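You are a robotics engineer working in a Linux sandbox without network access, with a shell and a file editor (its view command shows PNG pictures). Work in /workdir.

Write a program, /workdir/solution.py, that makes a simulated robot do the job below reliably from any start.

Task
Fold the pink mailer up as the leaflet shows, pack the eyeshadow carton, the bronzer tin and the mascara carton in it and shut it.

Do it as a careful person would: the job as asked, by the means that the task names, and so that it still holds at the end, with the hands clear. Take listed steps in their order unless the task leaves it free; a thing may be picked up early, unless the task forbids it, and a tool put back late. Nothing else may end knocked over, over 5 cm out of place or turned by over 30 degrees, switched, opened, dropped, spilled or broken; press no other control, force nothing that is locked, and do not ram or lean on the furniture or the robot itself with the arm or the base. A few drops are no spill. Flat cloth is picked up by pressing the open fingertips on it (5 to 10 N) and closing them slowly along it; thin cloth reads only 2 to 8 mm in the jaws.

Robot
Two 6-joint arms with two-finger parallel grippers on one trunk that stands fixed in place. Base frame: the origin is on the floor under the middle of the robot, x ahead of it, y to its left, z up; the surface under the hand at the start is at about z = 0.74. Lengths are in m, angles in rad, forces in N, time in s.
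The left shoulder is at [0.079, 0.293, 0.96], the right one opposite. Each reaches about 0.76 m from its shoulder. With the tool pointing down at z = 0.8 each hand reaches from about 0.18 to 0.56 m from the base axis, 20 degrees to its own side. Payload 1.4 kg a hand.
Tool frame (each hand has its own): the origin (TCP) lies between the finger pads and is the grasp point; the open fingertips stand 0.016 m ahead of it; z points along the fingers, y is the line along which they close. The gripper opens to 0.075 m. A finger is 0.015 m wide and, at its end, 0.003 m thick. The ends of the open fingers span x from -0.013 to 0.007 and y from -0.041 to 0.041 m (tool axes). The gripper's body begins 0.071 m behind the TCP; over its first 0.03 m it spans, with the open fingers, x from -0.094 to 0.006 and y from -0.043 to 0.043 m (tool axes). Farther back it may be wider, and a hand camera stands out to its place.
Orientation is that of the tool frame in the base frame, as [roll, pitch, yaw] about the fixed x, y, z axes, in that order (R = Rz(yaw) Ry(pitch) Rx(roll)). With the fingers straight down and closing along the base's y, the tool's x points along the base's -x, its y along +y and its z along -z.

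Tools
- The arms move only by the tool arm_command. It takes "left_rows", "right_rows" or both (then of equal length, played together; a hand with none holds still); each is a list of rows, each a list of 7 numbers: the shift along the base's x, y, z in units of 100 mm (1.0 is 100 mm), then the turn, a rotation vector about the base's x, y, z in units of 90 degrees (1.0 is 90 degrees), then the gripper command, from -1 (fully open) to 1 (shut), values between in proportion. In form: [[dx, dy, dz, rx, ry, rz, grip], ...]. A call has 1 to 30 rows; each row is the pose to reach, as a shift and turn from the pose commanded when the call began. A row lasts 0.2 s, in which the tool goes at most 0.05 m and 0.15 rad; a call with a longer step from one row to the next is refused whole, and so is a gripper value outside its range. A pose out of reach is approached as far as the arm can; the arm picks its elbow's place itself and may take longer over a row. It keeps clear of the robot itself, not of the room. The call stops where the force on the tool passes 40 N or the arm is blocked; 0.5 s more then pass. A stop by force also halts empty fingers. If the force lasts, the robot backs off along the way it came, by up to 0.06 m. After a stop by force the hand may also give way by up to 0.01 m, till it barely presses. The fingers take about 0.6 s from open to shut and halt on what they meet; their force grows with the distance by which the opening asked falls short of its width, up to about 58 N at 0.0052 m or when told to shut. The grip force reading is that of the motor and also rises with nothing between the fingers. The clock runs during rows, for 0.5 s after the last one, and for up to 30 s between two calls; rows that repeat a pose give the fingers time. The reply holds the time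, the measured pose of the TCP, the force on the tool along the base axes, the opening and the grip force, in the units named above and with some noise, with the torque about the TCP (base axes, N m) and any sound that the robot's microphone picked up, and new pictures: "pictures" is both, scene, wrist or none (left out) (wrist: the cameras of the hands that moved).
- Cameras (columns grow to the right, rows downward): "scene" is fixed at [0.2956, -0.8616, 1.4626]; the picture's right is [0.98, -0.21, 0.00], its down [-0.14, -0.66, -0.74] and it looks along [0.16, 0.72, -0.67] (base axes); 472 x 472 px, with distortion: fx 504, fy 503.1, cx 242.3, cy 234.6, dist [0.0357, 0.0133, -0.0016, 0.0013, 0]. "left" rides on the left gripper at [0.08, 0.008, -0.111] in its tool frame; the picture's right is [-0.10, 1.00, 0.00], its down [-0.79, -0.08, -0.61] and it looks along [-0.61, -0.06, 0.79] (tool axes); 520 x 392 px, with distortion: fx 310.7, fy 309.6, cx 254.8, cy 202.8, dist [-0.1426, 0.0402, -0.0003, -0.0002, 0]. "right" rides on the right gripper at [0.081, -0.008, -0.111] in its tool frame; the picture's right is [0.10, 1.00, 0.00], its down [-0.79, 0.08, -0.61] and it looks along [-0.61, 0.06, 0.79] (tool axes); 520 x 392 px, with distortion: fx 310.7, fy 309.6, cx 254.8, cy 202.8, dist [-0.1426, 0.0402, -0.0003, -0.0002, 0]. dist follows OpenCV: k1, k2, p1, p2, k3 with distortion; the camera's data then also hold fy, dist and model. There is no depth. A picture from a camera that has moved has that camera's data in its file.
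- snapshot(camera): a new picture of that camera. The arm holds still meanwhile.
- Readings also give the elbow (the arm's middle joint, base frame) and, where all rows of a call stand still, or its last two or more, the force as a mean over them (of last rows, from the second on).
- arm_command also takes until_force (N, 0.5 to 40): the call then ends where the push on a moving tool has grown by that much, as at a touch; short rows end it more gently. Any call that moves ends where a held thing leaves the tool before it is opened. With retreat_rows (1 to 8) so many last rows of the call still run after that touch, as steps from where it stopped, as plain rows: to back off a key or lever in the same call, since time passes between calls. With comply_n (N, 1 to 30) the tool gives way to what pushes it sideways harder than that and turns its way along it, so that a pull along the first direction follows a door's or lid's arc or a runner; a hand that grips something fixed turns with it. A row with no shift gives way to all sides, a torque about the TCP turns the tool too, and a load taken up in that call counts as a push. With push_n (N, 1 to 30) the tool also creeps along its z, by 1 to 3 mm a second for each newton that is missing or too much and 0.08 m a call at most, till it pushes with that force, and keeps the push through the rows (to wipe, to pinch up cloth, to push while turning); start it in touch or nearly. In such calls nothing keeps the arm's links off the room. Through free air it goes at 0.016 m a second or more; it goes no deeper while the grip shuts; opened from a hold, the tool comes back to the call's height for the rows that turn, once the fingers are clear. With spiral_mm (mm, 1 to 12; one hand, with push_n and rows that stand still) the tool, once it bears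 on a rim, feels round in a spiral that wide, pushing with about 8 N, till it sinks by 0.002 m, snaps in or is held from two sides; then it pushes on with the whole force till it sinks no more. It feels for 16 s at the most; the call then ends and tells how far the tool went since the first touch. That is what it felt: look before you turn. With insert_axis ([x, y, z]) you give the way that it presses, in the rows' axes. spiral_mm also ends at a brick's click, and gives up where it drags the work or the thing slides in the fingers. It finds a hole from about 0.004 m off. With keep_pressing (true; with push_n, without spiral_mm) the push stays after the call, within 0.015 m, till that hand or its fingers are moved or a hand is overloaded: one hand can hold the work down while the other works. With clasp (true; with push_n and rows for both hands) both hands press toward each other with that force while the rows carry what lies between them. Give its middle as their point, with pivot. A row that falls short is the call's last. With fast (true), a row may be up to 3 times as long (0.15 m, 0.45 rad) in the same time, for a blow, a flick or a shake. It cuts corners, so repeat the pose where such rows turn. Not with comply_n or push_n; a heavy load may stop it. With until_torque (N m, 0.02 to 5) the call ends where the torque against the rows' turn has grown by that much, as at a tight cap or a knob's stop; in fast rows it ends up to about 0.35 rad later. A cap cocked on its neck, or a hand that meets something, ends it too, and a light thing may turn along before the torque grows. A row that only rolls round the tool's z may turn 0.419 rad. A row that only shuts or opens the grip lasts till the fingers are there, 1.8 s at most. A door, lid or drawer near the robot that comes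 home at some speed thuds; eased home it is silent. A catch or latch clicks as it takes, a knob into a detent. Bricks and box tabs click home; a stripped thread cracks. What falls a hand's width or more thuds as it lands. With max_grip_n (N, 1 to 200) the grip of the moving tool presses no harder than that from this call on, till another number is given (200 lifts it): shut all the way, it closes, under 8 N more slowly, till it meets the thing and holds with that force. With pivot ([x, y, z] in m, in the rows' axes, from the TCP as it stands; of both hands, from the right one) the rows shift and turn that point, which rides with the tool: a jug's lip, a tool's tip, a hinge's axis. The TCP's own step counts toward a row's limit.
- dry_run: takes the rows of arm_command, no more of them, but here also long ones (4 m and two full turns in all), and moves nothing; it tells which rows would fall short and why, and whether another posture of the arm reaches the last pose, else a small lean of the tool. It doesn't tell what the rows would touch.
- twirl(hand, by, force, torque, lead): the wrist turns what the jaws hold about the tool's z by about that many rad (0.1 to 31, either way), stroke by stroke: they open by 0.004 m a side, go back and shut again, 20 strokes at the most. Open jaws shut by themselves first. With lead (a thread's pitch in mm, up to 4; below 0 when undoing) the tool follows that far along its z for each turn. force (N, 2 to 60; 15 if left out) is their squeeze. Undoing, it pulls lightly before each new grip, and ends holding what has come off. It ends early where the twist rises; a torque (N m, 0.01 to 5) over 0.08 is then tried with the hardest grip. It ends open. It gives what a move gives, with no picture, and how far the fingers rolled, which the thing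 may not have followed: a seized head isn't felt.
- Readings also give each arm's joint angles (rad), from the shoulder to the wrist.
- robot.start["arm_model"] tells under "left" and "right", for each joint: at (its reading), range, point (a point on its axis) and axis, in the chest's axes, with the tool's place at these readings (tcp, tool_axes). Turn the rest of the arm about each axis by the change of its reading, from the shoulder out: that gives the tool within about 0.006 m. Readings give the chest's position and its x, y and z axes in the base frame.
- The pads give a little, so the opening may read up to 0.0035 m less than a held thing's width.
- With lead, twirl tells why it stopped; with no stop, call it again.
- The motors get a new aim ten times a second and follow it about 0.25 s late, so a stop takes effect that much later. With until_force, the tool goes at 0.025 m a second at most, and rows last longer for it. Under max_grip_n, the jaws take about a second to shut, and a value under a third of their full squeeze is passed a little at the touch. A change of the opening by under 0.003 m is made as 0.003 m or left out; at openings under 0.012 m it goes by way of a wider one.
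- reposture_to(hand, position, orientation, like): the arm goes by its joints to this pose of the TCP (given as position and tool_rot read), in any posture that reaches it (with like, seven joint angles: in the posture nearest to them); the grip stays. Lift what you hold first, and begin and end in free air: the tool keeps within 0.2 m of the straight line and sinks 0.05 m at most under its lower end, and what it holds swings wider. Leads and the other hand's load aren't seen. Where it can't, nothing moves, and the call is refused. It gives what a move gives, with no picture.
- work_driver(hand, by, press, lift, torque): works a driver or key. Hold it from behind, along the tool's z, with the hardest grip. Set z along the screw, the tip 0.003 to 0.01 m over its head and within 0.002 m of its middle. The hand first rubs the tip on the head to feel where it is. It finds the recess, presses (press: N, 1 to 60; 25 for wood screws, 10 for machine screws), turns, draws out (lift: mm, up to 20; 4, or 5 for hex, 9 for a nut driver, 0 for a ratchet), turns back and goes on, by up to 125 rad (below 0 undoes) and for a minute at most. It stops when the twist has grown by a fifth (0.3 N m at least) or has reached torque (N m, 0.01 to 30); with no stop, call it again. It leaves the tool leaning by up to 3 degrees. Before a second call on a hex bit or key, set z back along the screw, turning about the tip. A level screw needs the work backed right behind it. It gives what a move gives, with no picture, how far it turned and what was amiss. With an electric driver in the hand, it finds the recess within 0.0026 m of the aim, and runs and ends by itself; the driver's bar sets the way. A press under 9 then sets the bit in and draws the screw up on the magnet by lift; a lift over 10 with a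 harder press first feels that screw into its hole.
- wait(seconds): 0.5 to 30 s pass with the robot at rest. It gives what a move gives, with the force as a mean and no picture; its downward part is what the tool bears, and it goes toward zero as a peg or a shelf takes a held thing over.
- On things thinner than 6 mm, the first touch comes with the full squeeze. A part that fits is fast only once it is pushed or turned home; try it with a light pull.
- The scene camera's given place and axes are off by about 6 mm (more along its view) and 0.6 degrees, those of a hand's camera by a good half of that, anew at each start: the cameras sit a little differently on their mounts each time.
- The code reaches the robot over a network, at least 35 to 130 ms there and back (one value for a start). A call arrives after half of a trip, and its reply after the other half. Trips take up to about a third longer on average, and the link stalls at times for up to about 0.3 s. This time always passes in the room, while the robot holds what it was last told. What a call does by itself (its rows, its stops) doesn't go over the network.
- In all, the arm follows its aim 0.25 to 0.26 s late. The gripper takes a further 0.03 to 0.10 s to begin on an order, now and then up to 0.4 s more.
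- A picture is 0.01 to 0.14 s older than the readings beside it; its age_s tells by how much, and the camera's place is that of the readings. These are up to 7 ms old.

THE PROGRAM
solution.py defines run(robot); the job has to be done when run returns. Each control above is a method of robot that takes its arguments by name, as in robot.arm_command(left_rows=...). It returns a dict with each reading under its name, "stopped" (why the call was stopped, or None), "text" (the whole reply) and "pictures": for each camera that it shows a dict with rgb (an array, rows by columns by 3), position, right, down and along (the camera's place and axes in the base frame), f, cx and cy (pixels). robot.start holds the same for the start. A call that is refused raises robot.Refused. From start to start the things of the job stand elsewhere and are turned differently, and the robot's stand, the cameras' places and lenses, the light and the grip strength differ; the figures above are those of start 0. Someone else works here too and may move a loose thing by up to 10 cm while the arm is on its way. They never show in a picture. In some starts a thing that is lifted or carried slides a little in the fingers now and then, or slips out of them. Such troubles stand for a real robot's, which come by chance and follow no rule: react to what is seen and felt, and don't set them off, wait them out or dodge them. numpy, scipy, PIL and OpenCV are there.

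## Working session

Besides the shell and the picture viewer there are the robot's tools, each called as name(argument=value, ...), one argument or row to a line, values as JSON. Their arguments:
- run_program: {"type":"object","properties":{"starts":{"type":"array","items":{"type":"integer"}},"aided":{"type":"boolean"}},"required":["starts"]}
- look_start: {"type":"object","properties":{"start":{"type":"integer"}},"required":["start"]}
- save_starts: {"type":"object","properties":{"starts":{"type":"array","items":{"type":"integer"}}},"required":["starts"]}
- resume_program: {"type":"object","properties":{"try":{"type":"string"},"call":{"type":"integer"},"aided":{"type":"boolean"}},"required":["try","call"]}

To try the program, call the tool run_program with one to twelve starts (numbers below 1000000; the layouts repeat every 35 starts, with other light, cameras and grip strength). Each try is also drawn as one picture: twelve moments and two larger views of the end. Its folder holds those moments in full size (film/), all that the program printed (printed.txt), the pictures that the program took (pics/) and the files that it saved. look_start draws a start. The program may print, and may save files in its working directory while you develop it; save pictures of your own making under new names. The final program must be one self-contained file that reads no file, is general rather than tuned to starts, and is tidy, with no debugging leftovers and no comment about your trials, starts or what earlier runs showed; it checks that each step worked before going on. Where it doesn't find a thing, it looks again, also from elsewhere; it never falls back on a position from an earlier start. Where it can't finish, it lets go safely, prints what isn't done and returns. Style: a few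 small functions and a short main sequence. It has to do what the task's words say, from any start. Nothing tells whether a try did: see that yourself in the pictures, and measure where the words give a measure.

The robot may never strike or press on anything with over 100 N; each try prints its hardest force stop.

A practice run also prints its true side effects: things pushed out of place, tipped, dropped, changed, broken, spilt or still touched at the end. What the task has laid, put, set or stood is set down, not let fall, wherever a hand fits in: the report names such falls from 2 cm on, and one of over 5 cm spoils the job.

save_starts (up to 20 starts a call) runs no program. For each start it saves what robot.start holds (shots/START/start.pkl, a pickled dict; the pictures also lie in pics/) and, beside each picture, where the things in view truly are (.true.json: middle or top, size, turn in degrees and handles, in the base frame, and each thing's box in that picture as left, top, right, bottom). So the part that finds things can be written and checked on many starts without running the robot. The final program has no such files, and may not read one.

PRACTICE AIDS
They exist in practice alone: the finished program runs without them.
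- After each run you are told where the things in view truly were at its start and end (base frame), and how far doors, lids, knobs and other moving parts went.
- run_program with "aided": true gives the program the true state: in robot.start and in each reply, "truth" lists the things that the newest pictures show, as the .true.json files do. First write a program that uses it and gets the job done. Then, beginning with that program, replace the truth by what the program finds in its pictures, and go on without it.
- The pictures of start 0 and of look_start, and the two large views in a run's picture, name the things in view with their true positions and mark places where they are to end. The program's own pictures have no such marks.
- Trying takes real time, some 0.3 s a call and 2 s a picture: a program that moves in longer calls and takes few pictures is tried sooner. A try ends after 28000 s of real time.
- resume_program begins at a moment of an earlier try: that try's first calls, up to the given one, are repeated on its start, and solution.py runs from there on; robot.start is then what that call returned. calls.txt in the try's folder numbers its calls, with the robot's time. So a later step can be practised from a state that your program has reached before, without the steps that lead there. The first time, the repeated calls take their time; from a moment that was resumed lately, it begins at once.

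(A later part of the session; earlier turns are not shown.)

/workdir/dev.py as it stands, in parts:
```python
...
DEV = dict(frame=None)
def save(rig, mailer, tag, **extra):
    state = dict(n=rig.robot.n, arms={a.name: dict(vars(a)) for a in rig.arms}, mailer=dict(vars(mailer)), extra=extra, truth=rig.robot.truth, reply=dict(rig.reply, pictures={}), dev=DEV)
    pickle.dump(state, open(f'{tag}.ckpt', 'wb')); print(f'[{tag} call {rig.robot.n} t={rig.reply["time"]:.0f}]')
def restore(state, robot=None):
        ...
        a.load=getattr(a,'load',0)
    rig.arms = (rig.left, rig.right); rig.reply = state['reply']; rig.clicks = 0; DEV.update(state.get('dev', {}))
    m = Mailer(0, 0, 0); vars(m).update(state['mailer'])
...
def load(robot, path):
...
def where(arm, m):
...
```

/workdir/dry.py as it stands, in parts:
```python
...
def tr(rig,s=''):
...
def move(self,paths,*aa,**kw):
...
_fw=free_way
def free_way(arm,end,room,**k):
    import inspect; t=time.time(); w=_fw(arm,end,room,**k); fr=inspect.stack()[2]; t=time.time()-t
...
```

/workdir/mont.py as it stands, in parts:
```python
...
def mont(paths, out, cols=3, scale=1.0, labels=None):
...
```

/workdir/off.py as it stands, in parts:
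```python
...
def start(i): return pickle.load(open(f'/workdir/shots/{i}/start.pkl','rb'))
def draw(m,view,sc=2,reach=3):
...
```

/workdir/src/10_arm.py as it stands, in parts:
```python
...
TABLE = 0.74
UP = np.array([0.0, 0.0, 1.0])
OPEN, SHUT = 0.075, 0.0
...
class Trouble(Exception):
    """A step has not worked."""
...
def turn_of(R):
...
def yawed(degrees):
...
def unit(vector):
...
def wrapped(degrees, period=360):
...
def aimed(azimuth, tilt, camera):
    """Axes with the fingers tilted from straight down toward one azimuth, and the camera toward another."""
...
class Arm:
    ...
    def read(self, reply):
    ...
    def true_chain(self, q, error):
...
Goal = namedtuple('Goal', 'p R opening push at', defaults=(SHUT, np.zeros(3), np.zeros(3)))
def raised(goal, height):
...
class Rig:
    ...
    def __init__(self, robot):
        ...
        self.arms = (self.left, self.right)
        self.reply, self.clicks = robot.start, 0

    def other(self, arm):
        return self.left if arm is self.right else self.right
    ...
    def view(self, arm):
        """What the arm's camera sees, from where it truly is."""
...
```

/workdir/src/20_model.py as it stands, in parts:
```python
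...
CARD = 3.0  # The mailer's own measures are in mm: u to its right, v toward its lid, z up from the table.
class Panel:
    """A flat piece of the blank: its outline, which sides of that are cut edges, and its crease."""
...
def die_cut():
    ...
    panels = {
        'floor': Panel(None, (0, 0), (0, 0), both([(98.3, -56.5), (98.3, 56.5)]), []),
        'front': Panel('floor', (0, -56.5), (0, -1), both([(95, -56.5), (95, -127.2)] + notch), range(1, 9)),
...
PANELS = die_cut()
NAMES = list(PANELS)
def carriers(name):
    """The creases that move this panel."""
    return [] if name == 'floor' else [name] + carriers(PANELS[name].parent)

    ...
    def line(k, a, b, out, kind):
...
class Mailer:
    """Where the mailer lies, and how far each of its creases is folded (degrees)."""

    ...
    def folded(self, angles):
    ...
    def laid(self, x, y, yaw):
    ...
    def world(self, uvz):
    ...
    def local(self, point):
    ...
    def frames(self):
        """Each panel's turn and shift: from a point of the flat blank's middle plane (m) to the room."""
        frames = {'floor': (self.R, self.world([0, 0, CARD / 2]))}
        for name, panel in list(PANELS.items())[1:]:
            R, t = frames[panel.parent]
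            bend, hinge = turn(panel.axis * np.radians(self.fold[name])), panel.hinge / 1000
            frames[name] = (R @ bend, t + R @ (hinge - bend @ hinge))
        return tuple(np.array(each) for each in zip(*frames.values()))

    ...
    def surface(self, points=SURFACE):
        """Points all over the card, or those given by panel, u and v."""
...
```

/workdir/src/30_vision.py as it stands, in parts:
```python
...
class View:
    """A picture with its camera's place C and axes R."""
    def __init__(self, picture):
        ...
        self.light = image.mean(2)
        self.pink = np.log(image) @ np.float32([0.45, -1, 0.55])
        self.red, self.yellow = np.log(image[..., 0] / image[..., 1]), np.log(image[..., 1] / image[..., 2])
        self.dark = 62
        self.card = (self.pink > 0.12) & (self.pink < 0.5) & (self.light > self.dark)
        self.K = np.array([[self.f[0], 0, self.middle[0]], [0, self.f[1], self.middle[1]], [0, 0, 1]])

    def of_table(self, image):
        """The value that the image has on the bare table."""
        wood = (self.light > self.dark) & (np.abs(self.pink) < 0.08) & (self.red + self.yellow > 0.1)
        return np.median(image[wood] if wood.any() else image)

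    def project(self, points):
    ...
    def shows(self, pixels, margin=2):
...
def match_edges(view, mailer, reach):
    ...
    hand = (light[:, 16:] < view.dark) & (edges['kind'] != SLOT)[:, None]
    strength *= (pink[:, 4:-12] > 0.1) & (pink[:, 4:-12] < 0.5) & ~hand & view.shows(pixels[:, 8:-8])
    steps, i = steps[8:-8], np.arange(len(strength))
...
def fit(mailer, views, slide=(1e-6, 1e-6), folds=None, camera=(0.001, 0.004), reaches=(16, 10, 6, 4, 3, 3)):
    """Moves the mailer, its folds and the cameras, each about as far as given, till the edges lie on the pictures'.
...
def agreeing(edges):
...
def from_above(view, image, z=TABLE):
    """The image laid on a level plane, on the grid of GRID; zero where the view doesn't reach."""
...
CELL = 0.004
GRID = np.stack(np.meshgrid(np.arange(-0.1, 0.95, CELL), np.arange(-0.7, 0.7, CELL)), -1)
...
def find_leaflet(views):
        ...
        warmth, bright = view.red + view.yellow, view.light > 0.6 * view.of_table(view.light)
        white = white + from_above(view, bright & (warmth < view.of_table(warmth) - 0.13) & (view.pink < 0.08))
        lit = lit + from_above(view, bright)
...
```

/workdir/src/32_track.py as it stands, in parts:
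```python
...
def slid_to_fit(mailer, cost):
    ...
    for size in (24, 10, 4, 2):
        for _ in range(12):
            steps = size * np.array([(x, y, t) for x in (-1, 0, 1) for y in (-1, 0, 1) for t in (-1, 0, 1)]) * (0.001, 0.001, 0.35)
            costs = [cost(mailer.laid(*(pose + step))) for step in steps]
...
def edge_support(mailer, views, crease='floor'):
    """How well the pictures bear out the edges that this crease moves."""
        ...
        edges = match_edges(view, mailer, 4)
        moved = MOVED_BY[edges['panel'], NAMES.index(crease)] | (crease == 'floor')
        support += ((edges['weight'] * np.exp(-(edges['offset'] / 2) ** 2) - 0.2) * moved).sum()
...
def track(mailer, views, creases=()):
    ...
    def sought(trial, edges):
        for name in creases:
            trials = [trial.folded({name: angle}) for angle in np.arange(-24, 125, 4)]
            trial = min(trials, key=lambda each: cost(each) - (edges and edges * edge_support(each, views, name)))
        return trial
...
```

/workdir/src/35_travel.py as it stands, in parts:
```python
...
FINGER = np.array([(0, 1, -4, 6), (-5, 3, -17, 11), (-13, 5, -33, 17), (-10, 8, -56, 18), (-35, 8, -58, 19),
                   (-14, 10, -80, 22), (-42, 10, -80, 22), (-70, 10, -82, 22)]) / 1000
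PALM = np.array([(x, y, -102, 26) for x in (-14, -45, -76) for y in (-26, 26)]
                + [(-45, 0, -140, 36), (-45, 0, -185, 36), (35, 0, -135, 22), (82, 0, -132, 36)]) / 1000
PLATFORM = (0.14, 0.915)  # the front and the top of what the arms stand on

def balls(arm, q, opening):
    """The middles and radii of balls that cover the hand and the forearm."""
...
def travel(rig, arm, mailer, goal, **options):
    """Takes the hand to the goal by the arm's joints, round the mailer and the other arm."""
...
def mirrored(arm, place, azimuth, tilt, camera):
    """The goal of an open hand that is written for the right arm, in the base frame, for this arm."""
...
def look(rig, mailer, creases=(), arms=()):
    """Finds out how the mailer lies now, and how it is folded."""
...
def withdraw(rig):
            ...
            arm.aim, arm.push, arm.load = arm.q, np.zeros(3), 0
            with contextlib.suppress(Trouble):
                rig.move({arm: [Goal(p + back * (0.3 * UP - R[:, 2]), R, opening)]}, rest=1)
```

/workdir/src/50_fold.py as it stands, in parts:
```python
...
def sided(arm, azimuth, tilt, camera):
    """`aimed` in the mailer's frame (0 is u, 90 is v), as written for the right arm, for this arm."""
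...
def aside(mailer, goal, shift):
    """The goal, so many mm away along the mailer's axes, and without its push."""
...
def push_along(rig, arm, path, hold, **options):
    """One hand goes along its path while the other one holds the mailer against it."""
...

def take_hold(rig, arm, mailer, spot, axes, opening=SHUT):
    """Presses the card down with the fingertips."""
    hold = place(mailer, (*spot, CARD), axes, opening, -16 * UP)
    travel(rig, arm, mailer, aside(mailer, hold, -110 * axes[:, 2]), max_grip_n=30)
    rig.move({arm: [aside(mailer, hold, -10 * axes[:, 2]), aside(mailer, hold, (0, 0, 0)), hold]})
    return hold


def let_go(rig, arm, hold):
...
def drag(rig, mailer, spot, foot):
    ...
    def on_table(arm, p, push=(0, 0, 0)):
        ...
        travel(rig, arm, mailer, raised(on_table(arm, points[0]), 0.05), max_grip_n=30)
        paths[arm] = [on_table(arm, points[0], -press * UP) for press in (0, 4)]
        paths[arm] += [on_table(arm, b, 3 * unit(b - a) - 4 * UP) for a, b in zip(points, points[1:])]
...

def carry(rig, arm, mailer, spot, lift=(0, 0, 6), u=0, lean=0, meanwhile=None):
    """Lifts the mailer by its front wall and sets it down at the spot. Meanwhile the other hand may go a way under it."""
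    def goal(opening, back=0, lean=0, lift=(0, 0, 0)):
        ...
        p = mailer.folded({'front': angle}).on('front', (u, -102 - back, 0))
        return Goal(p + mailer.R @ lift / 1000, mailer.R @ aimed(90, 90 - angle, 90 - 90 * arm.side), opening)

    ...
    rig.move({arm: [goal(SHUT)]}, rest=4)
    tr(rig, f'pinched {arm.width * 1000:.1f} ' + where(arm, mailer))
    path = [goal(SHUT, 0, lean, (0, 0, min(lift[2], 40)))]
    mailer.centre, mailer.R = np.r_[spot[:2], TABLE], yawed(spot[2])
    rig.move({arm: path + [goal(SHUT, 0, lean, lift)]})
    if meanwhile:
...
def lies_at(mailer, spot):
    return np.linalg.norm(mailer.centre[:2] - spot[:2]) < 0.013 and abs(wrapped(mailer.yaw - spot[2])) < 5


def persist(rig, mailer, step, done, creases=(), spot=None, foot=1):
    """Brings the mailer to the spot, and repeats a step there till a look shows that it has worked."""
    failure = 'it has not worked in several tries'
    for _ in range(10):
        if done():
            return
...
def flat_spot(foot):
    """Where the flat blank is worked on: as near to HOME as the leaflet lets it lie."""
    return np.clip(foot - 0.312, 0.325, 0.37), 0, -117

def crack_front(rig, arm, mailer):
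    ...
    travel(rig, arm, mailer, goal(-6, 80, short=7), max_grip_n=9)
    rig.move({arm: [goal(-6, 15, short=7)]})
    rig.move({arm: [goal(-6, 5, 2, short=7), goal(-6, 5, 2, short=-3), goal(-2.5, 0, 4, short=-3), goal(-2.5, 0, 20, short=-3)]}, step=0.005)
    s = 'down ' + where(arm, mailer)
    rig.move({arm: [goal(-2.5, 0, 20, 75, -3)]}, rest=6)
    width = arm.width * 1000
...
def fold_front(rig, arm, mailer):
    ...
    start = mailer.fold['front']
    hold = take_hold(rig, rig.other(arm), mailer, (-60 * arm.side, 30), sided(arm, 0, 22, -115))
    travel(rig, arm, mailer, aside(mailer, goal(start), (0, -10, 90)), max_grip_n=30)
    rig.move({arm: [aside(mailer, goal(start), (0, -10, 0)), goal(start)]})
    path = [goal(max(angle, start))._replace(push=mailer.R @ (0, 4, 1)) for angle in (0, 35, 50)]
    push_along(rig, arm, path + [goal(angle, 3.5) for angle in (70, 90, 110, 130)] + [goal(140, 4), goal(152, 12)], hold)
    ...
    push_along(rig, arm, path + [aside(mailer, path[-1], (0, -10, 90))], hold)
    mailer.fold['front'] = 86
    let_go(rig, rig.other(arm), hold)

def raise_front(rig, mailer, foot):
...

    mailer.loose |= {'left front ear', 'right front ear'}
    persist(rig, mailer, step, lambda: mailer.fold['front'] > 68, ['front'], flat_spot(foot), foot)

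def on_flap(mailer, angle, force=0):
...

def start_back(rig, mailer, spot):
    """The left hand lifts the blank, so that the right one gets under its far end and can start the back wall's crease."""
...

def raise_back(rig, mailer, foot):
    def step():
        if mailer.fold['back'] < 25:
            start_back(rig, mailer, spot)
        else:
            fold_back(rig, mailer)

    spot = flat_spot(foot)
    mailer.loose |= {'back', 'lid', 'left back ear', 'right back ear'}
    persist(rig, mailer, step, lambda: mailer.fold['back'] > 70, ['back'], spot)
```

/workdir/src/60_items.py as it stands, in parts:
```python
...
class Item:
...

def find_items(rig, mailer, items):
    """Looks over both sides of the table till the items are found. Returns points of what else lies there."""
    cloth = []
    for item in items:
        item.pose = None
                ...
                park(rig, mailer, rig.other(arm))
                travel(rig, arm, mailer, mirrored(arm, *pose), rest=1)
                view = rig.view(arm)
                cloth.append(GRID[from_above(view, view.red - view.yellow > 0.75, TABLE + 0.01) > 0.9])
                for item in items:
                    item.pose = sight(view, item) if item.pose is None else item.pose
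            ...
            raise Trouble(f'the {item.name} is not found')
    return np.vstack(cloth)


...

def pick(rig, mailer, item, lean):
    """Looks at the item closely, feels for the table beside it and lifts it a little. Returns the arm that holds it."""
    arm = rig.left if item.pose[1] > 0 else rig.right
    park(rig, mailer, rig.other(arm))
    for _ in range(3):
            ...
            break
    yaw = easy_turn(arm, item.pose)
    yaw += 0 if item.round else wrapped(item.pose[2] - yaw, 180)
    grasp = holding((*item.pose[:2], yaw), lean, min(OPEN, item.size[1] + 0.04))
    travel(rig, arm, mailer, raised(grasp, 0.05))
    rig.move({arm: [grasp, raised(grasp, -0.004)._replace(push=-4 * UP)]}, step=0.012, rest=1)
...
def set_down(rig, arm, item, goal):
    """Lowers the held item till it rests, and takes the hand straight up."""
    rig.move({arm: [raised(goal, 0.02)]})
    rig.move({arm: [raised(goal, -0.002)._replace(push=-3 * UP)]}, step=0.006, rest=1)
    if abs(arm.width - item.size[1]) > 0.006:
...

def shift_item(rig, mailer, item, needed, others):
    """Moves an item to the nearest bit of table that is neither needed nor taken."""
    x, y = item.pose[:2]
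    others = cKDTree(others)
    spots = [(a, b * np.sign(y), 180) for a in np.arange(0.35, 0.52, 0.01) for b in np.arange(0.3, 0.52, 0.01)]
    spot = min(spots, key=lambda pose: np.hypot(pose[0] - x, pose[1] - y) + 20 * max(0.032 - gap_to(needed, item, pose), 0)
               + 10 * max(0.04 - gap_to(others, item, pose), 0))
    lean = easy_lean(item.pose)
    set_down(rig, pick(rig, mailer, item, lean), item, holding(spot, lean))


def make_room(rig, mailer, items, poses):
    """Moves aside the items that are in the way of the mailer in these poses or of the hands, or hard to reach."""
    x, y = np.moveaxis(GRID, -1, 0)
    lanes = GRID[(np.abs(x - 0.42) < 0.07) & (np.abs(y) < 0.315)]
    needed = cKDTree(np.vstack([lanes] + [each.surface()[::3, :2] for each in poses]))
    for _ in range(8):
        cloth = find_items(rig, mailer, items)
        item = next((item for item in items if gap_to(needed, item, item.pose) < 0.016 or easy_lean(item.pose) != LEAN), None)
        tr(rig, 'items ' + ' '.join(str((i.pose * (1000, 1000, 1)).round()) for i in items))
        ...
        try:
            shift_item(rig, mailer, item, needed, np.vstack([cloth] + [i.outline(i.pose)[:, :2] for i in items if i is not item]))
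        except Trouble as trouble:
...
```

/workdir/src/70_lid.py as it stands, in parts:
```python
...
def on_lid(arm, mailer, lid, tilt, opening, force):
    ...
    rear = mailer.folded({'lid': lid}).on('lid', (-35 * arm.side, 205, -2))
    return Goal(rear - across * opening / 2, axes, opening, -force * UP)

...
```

```bash
cd /workdir; ls runs/065_start15/pics | sed -n 28,60p | tr '\n' ' '; python3 - <<'E'
import glob,cv2,json
from mont import mont
fs=[f for f in sorted(glob.glob('runs/065_start15/pics/*left.png'))][13:22]
mont([cv2.imread(f) for f in fs],'tmp/a.png',3,.7,[f.split('/')[-1] for f in fs])
for i in range(35):
    T={t['name']:t for f in glob.glob(f'/workdir/shots/{i}/**/*.true.json',recursive=True) for t in (lambda j: j if isinstance(j,list) else j.get('things',j))(json.load(open(f)))}
    t=T.get('red t-shirt'); print(i,t and t['centre'],end='; ')
E
sed -n '/^def fold_back/,/^def [a-z_]*(rig, arm/p' src_backup_061/50_fold.py | head -50
```

```text
025_left.png 027_left.json 027_left.png 029_left.json 029_left.png 032_left.json 032_left.png 034_left.json 034_left.png 036_right.json 036_right.png 039_right.json 039_right.png 041_right.json 041_right.png 044_right.json 044_right.png 046_right.json 046_right.png 049_right.json 049_right.png 051_right.json 051_right.png 054_right.json 054_right.png 056_right.json 056_right.png 058_right.json 058_right.png 061_right.json 061_right.png 063_right.json 063_right.png 0 None; 1 None; 2 None; 3 None; 4 None; 5 None; 6 None; 7 None; 8 None; 9 None; 10 None; 11 None; 12 None; 13 None; 14 None; 15 None; 16 None; 17 None; 18 None; 19 None; 20 None; 21 None; 22 None; 23 None; 24 None; 25 None; 26 None; 27 None; 28 None; 29 None; 30 None; 31 None; 32 None; 33 None; 34 None; def fold_back(rig, mailer, top):
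    left, right = rig.arms

    def on_flap(angle, force=0, blank=mailer):
        axes = aimed(*between(angle, ((95, 178, 59, 268), (130, 225, 38, 310))))
        return behind(blank, {'back': angle, 'lid': 7 * force}, 'flap', (62, 254), axes, force)

    def on_wall(angle, force=0, v=113):
        axes = aimed(*between(angle, ((85, 216, 66, 296), (110, 233, 45, 297), (132, 243, 32, 297))))
        return behind(mailer, {'back': angle}, 'back', (62, v), axes)._replace(push=mailer.R @ (0, -0.27 * force, -force))

    target = Mailer(0.375, 0, -108)
    first = on_flap(1.5, 0, target)
    carry(rig, left, mailer, target, (0, 16, 125), meanwhile=[aside(target, first, shift) for shift in ((60, 0, 70), (50, 0, 0), (0, 0, 0))])
    cheat(rig, mailer, 'propped')
    hold = take_hold(rig, left, mailer, (-5, -16), aimed(49, 23, 266))
    path = [on_flap(angle, 1.4) for angle in (10, 25, 40, 55, 68, 80)] + [on_flap(60), on_flap(40)]
    rig.move({right: path, left: bracing(hold, path)})
    let_go(rig, left, mailer, hold)
    cheat(rig, mailer, 'half')
    hold = take_hold(rig, left, mailer, (-210, 0), aimed(0, 0, -90), 0.055)
    path = [on_flap(angle, 1.1) for angle in (50, 70, 90, 105, 120, 132)]
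    rig.move({right: path, left: bracing(hold, path)}, pictures='scene')
    tr(rig, '132 ' + where(right, mailer))
    save(rig, mailer, 'over')
    rig.move({right: [on_wall(136, 1.5, 190), on_wall(135, 2.5, 135), on_wall(135, 4)]}, pictures='scene')
    tr(rig, 'slid ' + where(right, mailer))
    rig.move({right: [on_wall(140, 9), on_wall(top, 15)]}, step=0.005, pictures='scene')
    tr(rig, 'pressed ' + where(right, mailer))
    rig.take(rig.robot.wait(seconds=10))
    cheat(rig, copy.deepcopy(mailer), 'dwelt ' + where(right, mailer))
    path = [on_wall(135, 2)] + [on_wall(angle) for angle in (120, 105, 90, 78)]
    rig.move({right: path + [place(mailer, (175, 78, 60), aimed(195, 60, 285))]})
    let_go(rig, left, mailer, hold)


def fold_front(rig, mailer, top):
    left, right = rig.arms
    hold = take_hold(rig, left, mailer, (-60, 30), aimed(0, 22, -100))

    def goal(angle, force=0):
        lean = np.interp(angle, (20, 70, 150), (6, 25, 15))
        goal = behind(mailer, {'front': angle}, 'front', (55, np.interp(angle, (20, 75), (-120, -108))),
                      facing((-0.45, sin(lean), -cos(lean)), (1, 0, 0)), force, np.interp(angle, (20, 75), (25, 0)))
        goal.p[2] = max(goal.p[2], TABLE + 0.005)
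        return goal

    first = goal(mailer.fold['front'])
    travel(rig, right, mailer, aside(mailer, first, (0, -10, 90)), max_grip_n=30)
    rig.move({right: [aside(mailer, first, (0, -10, 0)), first]})
```

View /workdir/tmp/a.png

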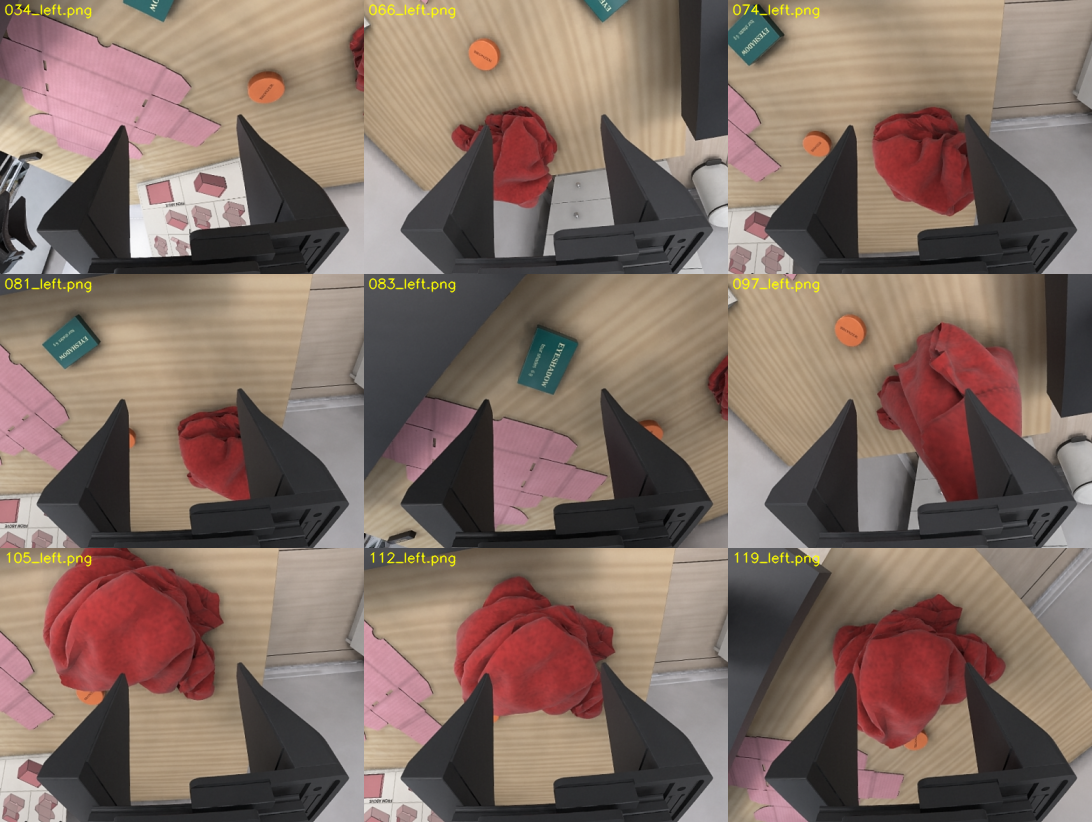

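```bash
cd /workdir; cat > tmp/shirt.py <<'E'
exec(open('/workdir/off.py').read())
import json
ims=[]
for i in range(35):
    S=start(i); vs=[View(S['pictures'][n]) for n in ('scene','left','right')]
    red=[from_above(v,(v.red-v.yellow>.75),TABLE+.02)>.5 for v in vs]
    T={t['name']:t for f in glob.glob(f'/workdir/shots/{i}/**/*.true.json',recursive=True) for t in (lambda j: j if isinstance(j,list) else j.get('things',j))(json.load(open(f)))}
    im=np.full(GRID.shape[:2]+(3,),255,np.uint8); im[red[0]]=(200,200,255); im[red[1]]=(255,200,200); im[red[0]&red[1]]=(0,0,255); im[red[2]]=(0,200,0)
    for it in cosmetics():
        t=T[it.name]; o=it.outline((*t['centre'][:2],t['yaw']))[:24,:2]; cv2.polylines(im,[((o-(-.1,-.7))/CELL).astype(np.int32)],True,(0,0,0))
    for x in (.3,.5): cv2.line(im,(int((x+.1)/CELL),0),(int((x+.1)/CELL),400),(200,200,200))
    cv2.line(im,(0,int(1.02/CELL)),(400,int(1.02/CELL)),(200,200,200))
    ims.append(im[205:,60:230][::-1].copy())
mont(ims,'tmp/a.png',7,1,[str(i) for i in range(35)])
E
python3 tmp/shirt.py; ls runs/065_start17/pics | tail -4
```

```text
034_left.json
034_left.png
036_right.json
036_right.png
```

View /workdir/tmp/a.png

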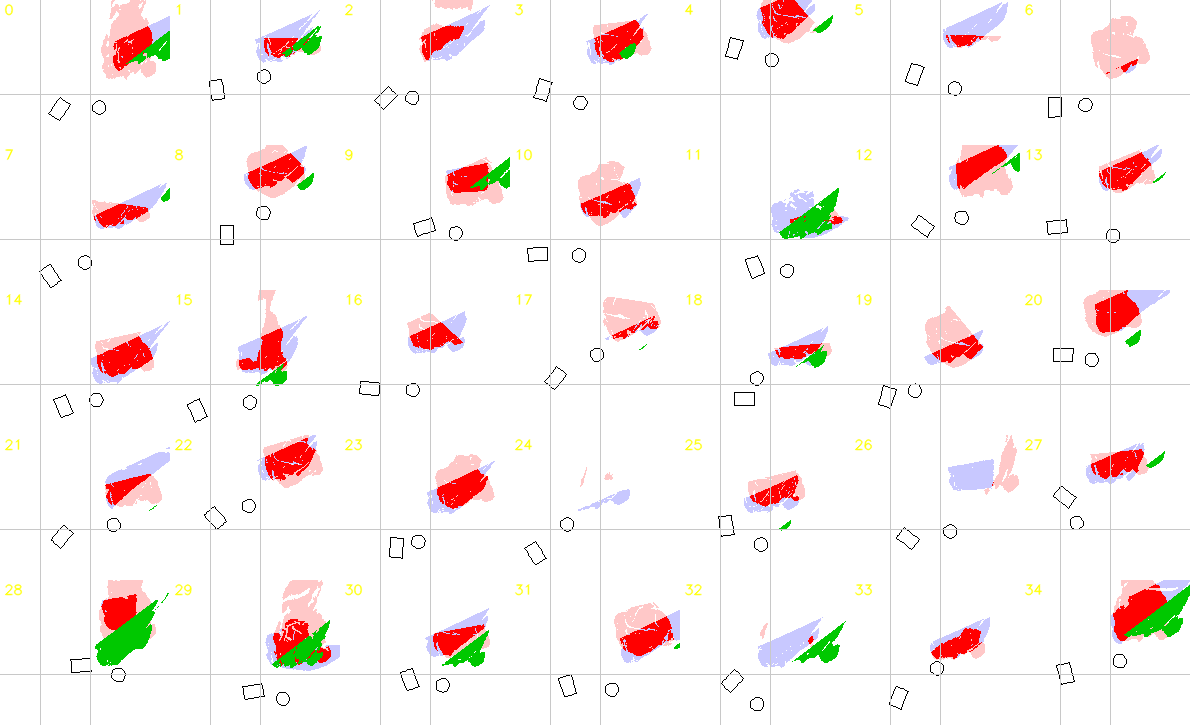

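```bash
cd /workdir; python3 - <<'E'
def sub(path, *pairs):
    s=open(path).read()
    for a,b in pairs:
        assert a in s, (path,a[:60])
        s=s.replace(a,b)
    open(path,'w').write(s)
def cut(path,a,b,new):
    s=open(path).read(); i=s.index(a); j=s.index(b,i) if b else len(s); open(path,'w').write(s[:i]+new+s[j:])
open('tmp/ed.py','w').write('''def sub(path, *pairs):
    s=open(path).read()
    for a,b in pairs:
        assert a in s, (path,a[:60])
        s=s.replace(a,b)
    open(path,'w').write(s)
def cut(path,a,b,new):
    s=open(path).read(); i=s.index(a); j=s.index(b,i) if b else len(s); open(path,'w').write(s[:i]+new+s[j:])
''')
# --- cloth keep-out
sub('src/10_arm.py',("        self.reply, self.clicks = robot.start, 0\n","        self.reply, self.clicks = robot.start, 0\n        self.cloth = cKDTree([(9.0, 9.0)])  # the spots of the table on which cloth has been seen\n"))
cut('src/35_travel.py','def balls(arm','def free_way','''def hand_balls(p, R, opening, load=0):
    """The middles and radii of balls that cover a hand and what it holds."""
    finger = FINGER + (0, opening / 2, 0, 0)
    hand = np.vstack([finger, finger * (1, -1, 1, 1), PALM, (0, 0, -0.01, load)])
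    return p + hand[:, :3] @ R.T, hand[:, 3]


def balls(arm, q, opening):
    """The same for the hand and the forearm at these joint angles."""
    p, R, joints, _ = arm.true_chain(q, arm.error)
    at, radii = hand_balls(p, R, arm.width if arm.load else opening, arm.load)
    links = np.vstack([np.linspace(joints[2], joints[3], 7), joints[4]])
    return np.vstack([at, links]), np.r_[radii, np.full(len(links), 0.04)]


def off_fixtures(rig, at):
    """How far points are from the platform and from the heap of cloth, which clings to a hand."""
    x, _, z = at.T
    return np.minimum(np.hypot(np.maximum(x - PLATFORM[0], 0), np.maximum(z - PLATFORM[1], 0)) - 0.005,
                      np.hypot(rig.cloth.query(at[:, :2])[0], np.maximum(z - TABLE - 0.1, 0)) - 0.015)


def room_for(rig, arm, mailer):
    """A function that tells how far each of the arm's balls is from the nearest thing, at given joint angles."""
    other = rig.other(arm)
    there, sizes = balls(other, other.aim, other.opening)
    card = cKDTree(mailer.surface())

    def room(q):
        at, radii = balls(arm, q, arm.opening)
        x, _, z = at.T
        gaps = [card.query(at)[0], (np.linalg.norm(at[:, None] - there, axis=2) - sizes).min(1) - 0.005,
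                off_fixtures(rig, at), z - TABLE - 0.02, np.maximum(0.7 - x, z - 1.1)]
        return np.min(gaps, axis=0) - radii

    return room


''')
sub('src/60_items.py',
('''till the items are found. Returns points of what else lies there."""
    cloth = []
''','''till the items are found."""
'''),
('''                cloth.append(GRID[from_above(view, view.red - view.yellow > 0.75, TABLE + 0.01) > 0.9])
''','''                note_cloth(rig, view)
'''),
('''    return np.vstack(cloth)
''',''),
('def find_items(','''def note_cloth(rig, view):
    red = from_above(view, view.red - view.yellow > 0.75, TABLE + 0.005) > 0.9
    red = cv2.morphologyEx(red.astype(np.uint8), cv2.MORPH_OPEN, np.ones((3, 3), np.uint8)) > 0
    rig.cloth = cKDTree(np.unique(np.vstack([rig.cloth.data, GRID[red & (GRID[..., 0] > 0.25)]]), axis=0))


def find_items('''),
('''    yaw = easy_turn(arm, item.pose)
    yaw += 0 if item.round else wrapped(item.pose[2] - yaw, 180)
    grasp = holding((*item.pose[:2], yaw), lean, min(OPEN, item.size[1] + 0.04))
''','''    easy = easy_turn(arm, item.pose)
    yaws = easy + np.arange(-60, 61, 20) if item.round else easy + wrapped(item.pose[2] + np.array([0, 180]) - easy)
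    pose = min(((*item.pose[:2], yaw) for yaw in yaws), key=lambda pose: awkward(rig, arm, pose, lean))
    grasp = holding(pose, lean, min(OPEN, item.size[1] + 0.04))
'''),
('def pick(rig','''def awkward(rig, arm, pose, lean):
    """A cost for a hand that holds an item so: for its turn, and for how near it comes to the platform or the cloth."""
    at, radii = hand_balls(*holding(pose, lean, OPEN)[:3])
    twist = abs(wrapped(pose[2] - easy_turn(arm, pose)))
    return 30 * max(0.025 - (off_fixtures(rig, at) - radii).min(), 0) + twist / 2000 + 2 * (twist > 98)


def arm_for(rig, item):
    return rig.left if item.pose[1] > 0 else rig.right


def pick(rig'''),
("    arm = rig.left if item.pose[1] > 0 else rig.right\n    park","    arm = arm_for(rig, item)\n    park"),
('''        cloth = find_items(rig, mailer, items)
''','''        find_items(rig, mailer, items)
'''),
("np.vstack([cloth] + [i.outline(i.pose)[:, :2] for i in items if i is not item]))","[each for each in items if each is not item])"),
)
cut('src/60_items.py','def shift_item','def make_room','''def shift_item(rig, mailer, item, needed, others):
    """Moves an item to the nearest bit of table that is neither needed nor taken."""
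    arm, lean = arm_for(rig, item), easy_lean(item.pose)
    taken = cKDTree(np.vstack([rig.cloth.data] + [other.outline(other.pose)[:, :2] for other in others]))

    def cost(pose):
        return (np.linalg.norm(pose[:2] - item.pose[:2]) + awkward(rig, arm, pose, lean) + awkward(rig, arm, pose, LEAN)
                + 20 * max(0.032 - gap_to(needed, item, pose), 0) + 10 * max(0.04 - gap_to(taken, item, pose), 0))

    spot = min(((x, -arm.side * y, arm.side * yaw) for x in np.arange(0.325, 0.52, 0.015) for y in np.arange(0.3, 0.5, 0.015)
                for yaw in (150, 180, 215, 250)), key=cost)
    pick(rig, mailer, item, lean)
    set_down(rig, arm, item, holding(spot, lean))


''')
sub('src/60_items.py',("    rig.move({arm: [raised(goal, 0.02)]})\n","    rig.move({arm: [raised(goal, 0.02)]})\n"))
sub('dev.py',("dev=DEV)","dev=DEV, cloth=rig.cloth.data)"),("rig.clicks = 0;","rig.clicks = 0; rig.cloth = cKDTree(state.get('cloth', [(9., 9.)]));"))
# --- tipping
sub('src/20_model.py',
("'floor': Panel(None, (0, 0), (0, 0),","'floor': Panel(None, (0, 56.5), (0, -1),"),
("    return [] if name == 'floor' else [name] + carriers(PANELS[name].parent)","    return [name] + carriers(PANELS[name].parent) if name else []"),
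('''"""Where the mailer lies, and how far each of its creases is folded (degrees)."""''','''"""Where the mailer lies, and how far each crease is folded (degrees). The floor's fold is how far it has tipped back."""'''),
('''        frames = {'floor': (self.R, self.world([0, 0, CARD / 2]))}
        for name, panel in list(PANELS.items())[1:]:
''','''        frames = {None: (self.R, self.world([0, 0, CARD / 2]))}
        for name, panel in PANELS.items():
'''),
("zip(*frames.values()))","zip(*map(frames.get, NAMES)))"))
sub('src/32_track.py',
(" | (crease == 'floor')",""),
('''            trials = [trial.folded({name: angle}) for angle in np.arange(-24, 125, 4)]
''','''            trials = [trial.folded({name: angle}) for angle in np.arange(-40, 125, 4)]
            if name == 'back' and 'floor' in trial.loose:
                trials = [each.folded({'floor': 0}) for each in trials] + [trial.folded({name: tip, 'floor': tip}) for tip in range(4, 60, 4)]
'''),
("edges * edge_support(each, views, name)","edges * edge_support(each, views, 'floor' if 'floor' in trial.loose else name)"))
# --- drag, crack, front, back
cut('src/50_fold.py',"        paths[arm] = [on_table(arm, points[0], -press","def carry(",'''        paths[arm] = [on_table(arm, points[0], -press * UP) for press in (0, 2)]
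        paths[arm] += [on_table(arm, b, 2.5 * unit(b - a) - 1.5 * UP) for a, b in zip(points, points[1:])]
        paths[arm] += [on_table(arm, points[-1], push * UP) for push in (0, 1.5)]
    mailer.centre, mailer.R = way[-1].centre, way[-1].R
    rig.move(paths, step=0.008)
    tr(rig, 'dragged ' + ' '.join(where(arm, mailer) for arm in rig.arms))
    rig.move({arm: [raised(path[-1], 0.05)] for arm, path in paths.items()})


''')
sub('src/50_fold.py',
("        return Goal(p + mailer.R @ lift / 1000, mailer.R @ aimed(90, 90 - angle, 90 - 90 * arm.side), opening)","        return Goal(p + mailer.R @ lift / 1000, mailer.R @ aimed(90, 90 - angle - mailer.fold['floor'], 90 - 90 * arm.side), opening)"),
("    mailer.centre, mailer.R = np.r_[spot[:2], TABLE], yawed(spot[2])\n","    mailer.centre, mailer.R, mailer.fold['floor'] = np.r_[spot[:2], TABLE], yawed(spot[2]), 0\n"),
("    tr(rig, f'pinched {arm.width * 1000:.1f} ' + where(arm, mailer))\n","    tr(rig, f'pinched {arm.width * 1000:.1f} ' + where(arm, mailer))\n    if arm.width < 0.001:\n        raise Trouble('the front wall is not in the fingers')\n"),
('''    return np.linalg.norm(mailer.centre[:2] - spot[:2]) < 0.013 and abs(wrapped(mailer.yaw - spot[2])) < 5
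''','''    """Whether the mailer is near enough to the spot. With a wall half up it is hard to move, and may lie farther off."""
    slack = 2.5 if 10 < mailer.fold['front'] < 60 or 10 < mailer.fold['back'] < 60 else 1
    return np.linalg.norm(mailer.centre[:2] - spot[:2]) < 0.013 * slack and abs(wrapped(mailer.yaw - spot[2])) < 5 * slack
'''),
("    for _ in range(10):\n        if done()","    for _ in range(12):\n        if done()"),
('''    rig.move({arm: [goal(-6, 15, short=7)]})
    rig.move({arm: [goal(-6, 5, 2, short=7), goal(-6, 5, 2, short=-3), goal(-2.5, 0, 4, short=-3), goal(-2.5, 0, 20, short=-3)]}, step=0.005)
    s = 'down ' + where(arm, mailer)
''','''    rig.move({arm: [goal(-6, 15, short=7), goal(-6, 5, 2, short=7)]}, step=0.01)
    for short in range(-3, -18, -3):  # till the outer fingertip, which drags on the table, is at the edge
        rig.move({arm: [goal(-6, 5, 2, short=short)]}, step=0.005)
        if mailer.local(arm.pose()[0])[1] > heel[1] - 34.5:
            break
    rig.move({arm: [goal(-2.5, 0, 4, short=short), goal(-2.5, 0, 20, short=-3)]}, step=0.005)
    s = f'down {short} ' + where(arm, mailer)
'''),
("._replace(push=mailer.R @ (0, 4, 1)) for angle in (0, 35, 50)]","._replace(push=mailer.R @ (0, 4, up)) for angle, up in ((0, 2.5), (38, 3), (52, 2))]"),
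("    mailer.fold['front'] = 86\n","    mailer.fold.update({'front': 88, 'left front ear': -28, 'right front ear': -28})\n"),
("lambda: mailer.fold['front'] > 68, ['front'],","lambda: mailer.fold['front'] > 68, ['front', 'left front ear', 'right front ear'],"),
("    mailer.loose |= {'left front ear', 'right front ear'}\n",""),
("def take_hold(rig, arm, mailer, spot, axes, opening=SHUT):","def take_hold(rig, arm, mailer, spot, axes, opening=SHUT, force=16):"),
("axes, opening, -16 * UP)","axes, opening, -force * UP)"),
("aside(mailer, hold, (0, 0, 0)), hold]})\n","aside(mailer, hold, (0, 0, 0)), hold]})\n    mailer.fold['floor'] = 0\n"),
("(-60 * arm.side, 30), sided(arm, 0, 22, -115))","(-50 * arm.side, 30), sided(arm, 0, 22, -115), force=21)"),
)
cut('src/50_fold.py','def start_back','def fold_back','''def hold_left_side(rig, mailer):
    return take_hold(rig, rig.left, mailer, (-210, 0), aimed(0, 0, -90), 0.055)


def get_under_flap(rig, mailer, spot):
    """The left hand raises the blank's far end, so that the right one gets a fingertip under it."""
    left, right = rig.arms
    if mailer.fold['back'] < 10:
        first = on_flap(mailer.laid(*spot).folded({'floor': 0}), 1.5)
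        under = [aside(mailer.laid(*spot), first, shift) for shift in ((60, 0, 70), (50, 0, 0), (0, 0, 0))]
        carry(rig, left, mailer, spot, (0, 16, 125), meanwhile=under)
        look(rig, mailer, arms=[left])
    else:
        hold = hold_left_side(rig, mailer)
        first = on_flap(mailer, mailer.fold['back'] - 7)
        travel(rig, right, mailer, aside(mailer, first, (70, 0, 20)), max_grip_n=30)
        rig.move({right: [first, on_flap(mailer, mailer.fold['back'])]})
        let_go(rig, left, hold)


def start_back(rig, mailer):
    """Starts the back wall's crease while the left hand holds the floor down. The right one stays under the flap."""
    hold = take_hold(rig, rig.left, mailer, (-5, -16), aimed(49, 23, 246))
    path = [on_flap(mailer, angle, 1.4) for angle in (10, 25, 40, 55, 68, 80) if angle > mailer.fold['back']]
    push_along(rig, rig.right, path + [on_flap(mailer, angle) for angle in (60, 40)], hold)
    mailer.fold['back'] = 40
    let_go(rig, rig.left, hold)


''')
sub('src/50_fold.py',('''    left, right = rig.arms
    start = mailer.fold['back']
    hold = take_hold(rig, left, mailer, (-210, 0), aimed(0, 0, -90), 0.055)
    first = on_flap(mailer, start - 10)
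    travel(rig, right, mailer, aside(mailer, first, (70, 0, 20)), max_grip_n=30)
    push_along(rig, right, [first] + [on_flap(mailer, angle, 1.1) for angle in (50, 70, 90, 105, 120, 132) if angle > start], hold)
''','''    left, right = rig.arms
    hold = hold_left_side(rig, mailer)
    push_along(rig, right, [on_flap(mailer, angle, 1.1) for angle in (50, 70, 90, 105, 120, 132) if angle > mailer.fold['back']], hold)
'''))
cut('src/50_fold.py','def raise_back',None,'''def raise_back(rig, mailer, foot):
    def step():
        get_under_flap(rig, mailer, spot)
        if mailer.fold['back'] < 35:
            start_back(rig, mailer)
        fold_back(rig, mailer)

    spot = flat_spot(foot)
    mailer.loose |= {'floor', 'back', 'lid'}
    persist(rig, mailer, step, lambda: mailer.fold['back'] > 70, ['back', 'left back ear', 'right back ear'], spot)
    mailer.loose.remove('floor')
    mailer.fold['floor'] = 0
''')
sub('src/40_calib.py',('''            travel(rig, arm, mailer, mirrored(arm, *pose), rest=1)
''','''            with contextlib.suppress(Trouble):
                travel(rig, arm, mailer, mirrored(arm, *pose), rest=1)
'''))
E
cat > tmp/s17.py <<'E'
exec(open('/workdir/off.py').read())
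import json
def pic(f):
    j=json.load(open(f+'.json')); j['rgb']=cv2.imread(f+'.png')[...,::-1].copy(); j.setdefault('f',j.get('fx')); return View(j)
m=Mailer(.4,-.043,-40); ims=[]
for f in ('036_right','034_left'):
    v=pic('/workdir/runs/065_start17/pics/'+f); v.pivot=v.C-.08*v.R[:,2]; C,R=v.C.copy(),v.R.copy()
    (e,),sp=fit(m,[v],camera=(.015,.06),reaches=(40,30,20,12,8,5,3,3,3)); print(agreeing(e).sum(),len(e['panel']),(v.C-C)*1000,np.degrees(turn_of(v.R@R.T))); ims.append(draw(m,v,1))
mont(ims,'tmp/a.png',2,1,['',''])
E
python3 tmp/s17.py; for a in ".33,0,-117 .63" ".37,0,-117 .8"; do set -- $a; AT=$1 python3 dry.py $2 0 2; done
```

```text
248 521 [-0.39440273  4.59481251 -6.9922707 ] [ 1.60847558 -2.01592519 -0.1026039 ]
103 488 [2.76100431 3.98404039 0.75719553] [ 1.05059676  1.49226327 -1.84235568]
# making room for the blank
set bronzer tin [0.522 0.375 0.744]
# the front wall
crack_front:151 r:plat=-5
crack_front:156 r:plat=1
crack_front:158 r:plat=1
crack_front:151 r:plat=-3
# the back wall
dry ok 65 calls 167.7 s
# making room for the blank
set bronzer tin [0.522 0.375 0.744]
# the front wall
# the back wall
dry ok 65 calls 167.5 s
```

View /workdir/tmp/a.png

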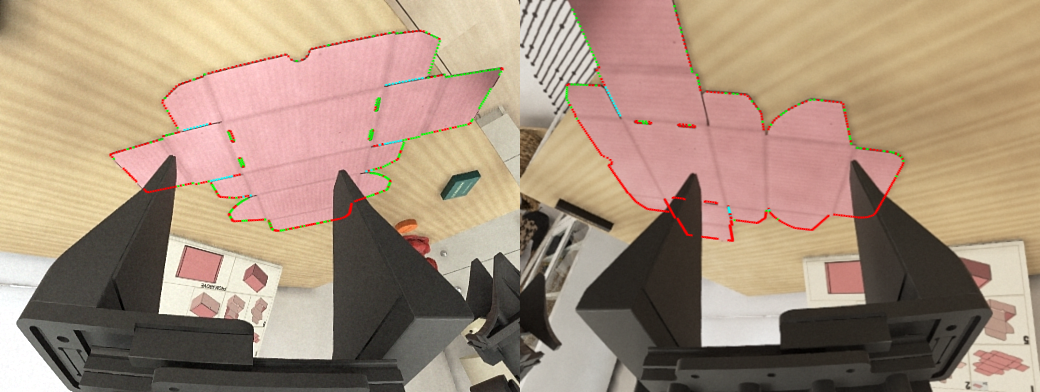

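```bash
cd /workdir; cat > tmp/col.py <<'E'
exec(open('/workdir/off.py').read())
import json
for i in range(35):
    T={t['name']:t for f in glob.glob(f'/workdir/shots/{i}/**/*.true.json',recursive=True) for t in (lambda j: j if isinstance(j,list) else j.get('things',j))(json.load(open(f)))}
    t=T['pink mailer']; m=Mailer(*t['centre'][:2],t['yaw']); S=start(i); P=m.surface(); tree=cKDTree(P[:,:2]); out=f'{i:2d}'
    G=GRID.reshape(-1,2); d=tree.query(G)[0]; G=G[(d>.03)&(d<.1)&(G[:,0]>.3)&(G[:,0]<.62)]; G=np.c_[G,np.full(len(G),TABLE)]
    for n in ('left','right','scene'):
        v=View(S['pictures'][n]); r=[]
        for Q in (P,G):
            px=v.project(Q); px=px[v.shows(px)].astype(int); ok=v.light[px[:,1],px[:,0]]>90; px=px[ok]
            r.append(np.median(v.pink[px[:,1],px[:,0]]) if len(px)>30 else np.nan); L=np.median(v.light[px[:,1],px[:,0]])
        out+=f' | {r[0]:.2f} {r[1]:.2f} L{L:.0f}'
    print(out)
E
python3 tmp/col.py 2>/dev/null
```

```text
 0 | 0.15 -0.09 L138 | 0.17 -0.08 L130 | 0.16 -0.08 L125
 1 | 0.14 -0.09 L151 | 0.17 -0.07 L138 | 0.17 -0.07 L144
 2 | 0.16 -0.08 L129 | 0.17 -0.07 L122 | 0.17 -0.08 L117
 3 | 0.17 -0.07 L148 | 0.17 -0.07 L135 | 0.17 -0.07 L123
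 4 | 0.17 -0.06 L156 | 0.18 -0.06 L127 | 0.17 -0.06 L153
 5 | 0.18 -0.05 L164 | 0.17 -0.06 L144 | 0.17 -0.06 L156
 6 | 0.18 -0.06 L135 | 0.19 -0.05 L131 | 0.19 -0.05 L121
 7 | 0.19 -0.05 L139 | 0.19 -0.05 L154 | 0.18 -0.06 L132
 8 | 0.19 -0.05 L133 | 0.19 -0.05 L139 | 0.20 -0.04 L124
 9 | 0.18 -0.05 L144 | 0.18 -0.06 L157 | 0.18 -0.07 L111
10 | 0.19 -0.03 L174 | 0.21 -0.02 L147 | 0.20 -0.03 L156
11 | -0.07 -0.08 L154 | 0.16 -0.08 L135 | 0.18 -0.07 L127
12 | 0.17 -0.06 L173 | 0.19 -0.04 L143 | 0.19 -0.05 L152
13 | 0.17 -0.06 L142 | 0.17 -0.07 L126 | 0.18 -0.06 L129
14 | 0.18 -0.06 L121 | 0.19 -0.06 L118 | 0.18 -0.06 L110
15 | 0.19 -0.04 L149 | 0.19 -0.05 L126 | 0.20 -0.04 L122
16 | 0.18 -0.06 L136 | 0.17 -0.07 L133 | 0.17 -0.07 L138
17 | 0.14 -0.09 L152 | 0.14 -0.09 L160 | 0.16 -0.07 L155
18 | 0.18 -0.06 L144 | 0.18 -0.05 L152 | 0.18 -0.06 L131
19 | 0.18 -0.05 L116 | 0.19 -0.04 L140 | 0.19 -0.04 L138
20 | 0.20 -0.04 L116 | 0.19 -0.05 L135 | 0.19 -0.05 L102
21 | 0.17 -0.06 L154 | 0.18 -0.06 L145 | 0.17 -0.07 L131
22 | 0.17 -0.07 L141 | 0.18 -0.05 L133 | 0.19 -0.05 L128
23 | 0.17 -0.06 L149 | 0.17 -0.06 L137 | 0.19 -0.05 L143
24 | 0.18 -0.06 L142 | 0.17 -0.07 L121 | 0.18 -0.06 L164
25 | 0.17 -0.06 L153 | 0.19 -0.05 L119 | 0.19 -0.05 L131
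26 | 0.16 -0.07 L132 | 0.15 -0.09 L157 | 0.16 -0.08 L152
27 | 0.18 -0.05 L159 | 0.18 -0.05 L153 | 0.18 -0.05 L146
28 | 0.18 -0.05 L123 | 0.18 -0.04 L168 | 0.19 -0.05 L136
29 | 0.15 -0.08 L160 | 0.15 -0.08 L149 | 0.17 -0.07 L136
30 | 0.18 -0.05 L160 | 0.18 -0.05 L154 | 0.18 -0.05 L139
31 | 0.16 -0.07 L147 | 0.16 -0.07 L148 | 0.17 -0.06 L145
32 | 0.17 -0.06 L160 | 0.18 -0.06 L144 | 0.17 -0.07 L138
33 | 0.15 -0.06 L158 | 0.22 -0.01 L153 | 0.17 -0.06 L159
34 | 0.18 -0.06 L134 | 0.18 -0.06 L125 | 0.18 -0.07 L111
```

```bash
cd /workdir; python3 - <<'E'
exec(open('tmp/ed.py').read())
sub('src/30_vision.py',
('''        self.pink = np.log(image) @ np.float32([0.45, -1, 0.55])
        self.red,''','''        self.red,'''),
('''        self.card = (self.pink > 0.12) & (self.pink < 0.5) & (self.light > self.dark)
''','''        pink = np.log(image) @ np.float32([0.45, -1, 0.55])
        self.wood = (self.light > self.dark) & (np.abs(pink + 0.06) < 0.1) & (self.red + self.yellow > 0.2)
        self.pink = pink - self.of_table(pink)
        self.card = (self.pink > 0.15) & (self.pink < 0.55) & (self.light > self.dark)
'''),
('''        wood = (self.light > self.dark) & (np.abs(self.pink) < 0.08) & (self.red + self.yellow > 0.1)
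        return np.median(image[wood] if wood.any() else image)
''','''        return np.median(image[self.wood]) if self.wood.any() else image.min()
'''),
("(pink[:, 4:-12] > 0.1) & (pink[:, 4:-12] < 0.5)","(pink[:, 4:-12] > 0.14) & (pink[:, 4:-12] < 0.55)"),
("(view.pink < 0.08)","(view.pink < 0.14)"))
sub('src/50_fold.py',("np.clip(foot - 0.312, 0.325, 0.37)","np.clip(foot - 0.312, 0.335, 0.37)"))
E
python3 tmp/s17.py; python3 sv.py 065_start0 'look01[5-9]*,look02[0-4]*' 6 .4; cat > /tmp/x.py <<'E'
E
grep -h "^foot" runs/06[25]*/log.txt
```

```text
464 522 [-0.45431231  4.36917124 -7.33598283] [ 1.64372245 -2.00579099 -0.11023543]
375 488 [5.04437293 3.09175517 2.84196448] [ 1.32412987  1.89966202 -1.96967399]
0152 369,-10,-117.7 err 1,2,-0.7 RFE:-0/-35 LFE:-2/-35 {'RFE': 0, 'front': 93, 'LFE': -2}
0163 369,7,-115.3 err 2,3,-1.3 RFE:-0/-34 LFE:-5/-34 {'front': 90, 'LFE': -5, 'RFE': 0, 'LBE': 1, 'lid': 2, 'RBE': 2, 'back': 1}
0173 375,8,-113.6 err -3,5,-1.6 RFE:-0/-34 LFE:-5/-34 {'front': 90, 'LFE': -5, 'RFE': 0, 'LBE': 0, 'lid': 3, 'RBE': -2, 'back': -3}
0184 391,3,-112.2 err -5,6,-2.2 BW:-2/30 RFE:-0/-34 LFE:-5/-34 {'front': 88, 'LFE': -5, 'RFE': 0, 'LBE': 0, 'lid': 3, 'RBE': -2, 'back': -2}
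0194 432,-23,-111.8 err 1,1,-0.8 FW:89/94 RFE:1/-34 LFE:-4/-34 {'front': 89, 'LFE': -4, 'RFE': 1, 'LBE': 0, 'lid': 1, 'RBE': -2, 'back': -1}
0204 368,2,-116.7 err 1,2,-0.7 FW:95/83 RFE:2/-34 LFE:-4/-34 {'front': 95, 'LFE': -4, 'RFE': 2, 'LBE': 0, 'lid': 1, 'RBE': -1, 'back': -2}
0215 362,11,-115.8 err -2,6,-1.8 FW:87/75 BW:0/23 RFE:1/-34 LFE:-5/-34 {'front': 87, 'LFE': -5, 'RFE': 1, 'LBE': 1, 'lid': 3, 'RBE': 2, 'back': 0}
0225 362,4,-114.2 err -2,2,-1.2 FW:88/81 RFE:1/-34 LFE:-3/-34 {'front': 88, 'LFE': -3, 'RFE': 1, 'LBE': 0, 'lid': 3, 'RBE': -1, 'back': -3}
0236 382,-30,-112.9 err 17,-32,2.1 FW:89/83 BW:-5/24 lid:8/-0 RFE:3/-34 RBE:-4/0 LFE:-2/-34 {'front': 89, 'LFE': -2, 'RFE': 3, 'LBE': -2, 'lid': 8, 'RBE': -4, 'back': -5}
0246 363,7,-116.6 err -0,4,-1.6 FW:92/83 RFE:3/-34 LFE:-2/-34 {'front': 92, 'LFE': -2, 'RFE': 3, 'LBE': 0, 'lid': 2, 'RBE': -2, 'back': -2}
foot 0.8440000000000009
foot 0.7080000000000007
foot 0.8480000000000009
foot 0.6600000000000007
foot 0.7080000000000007
```

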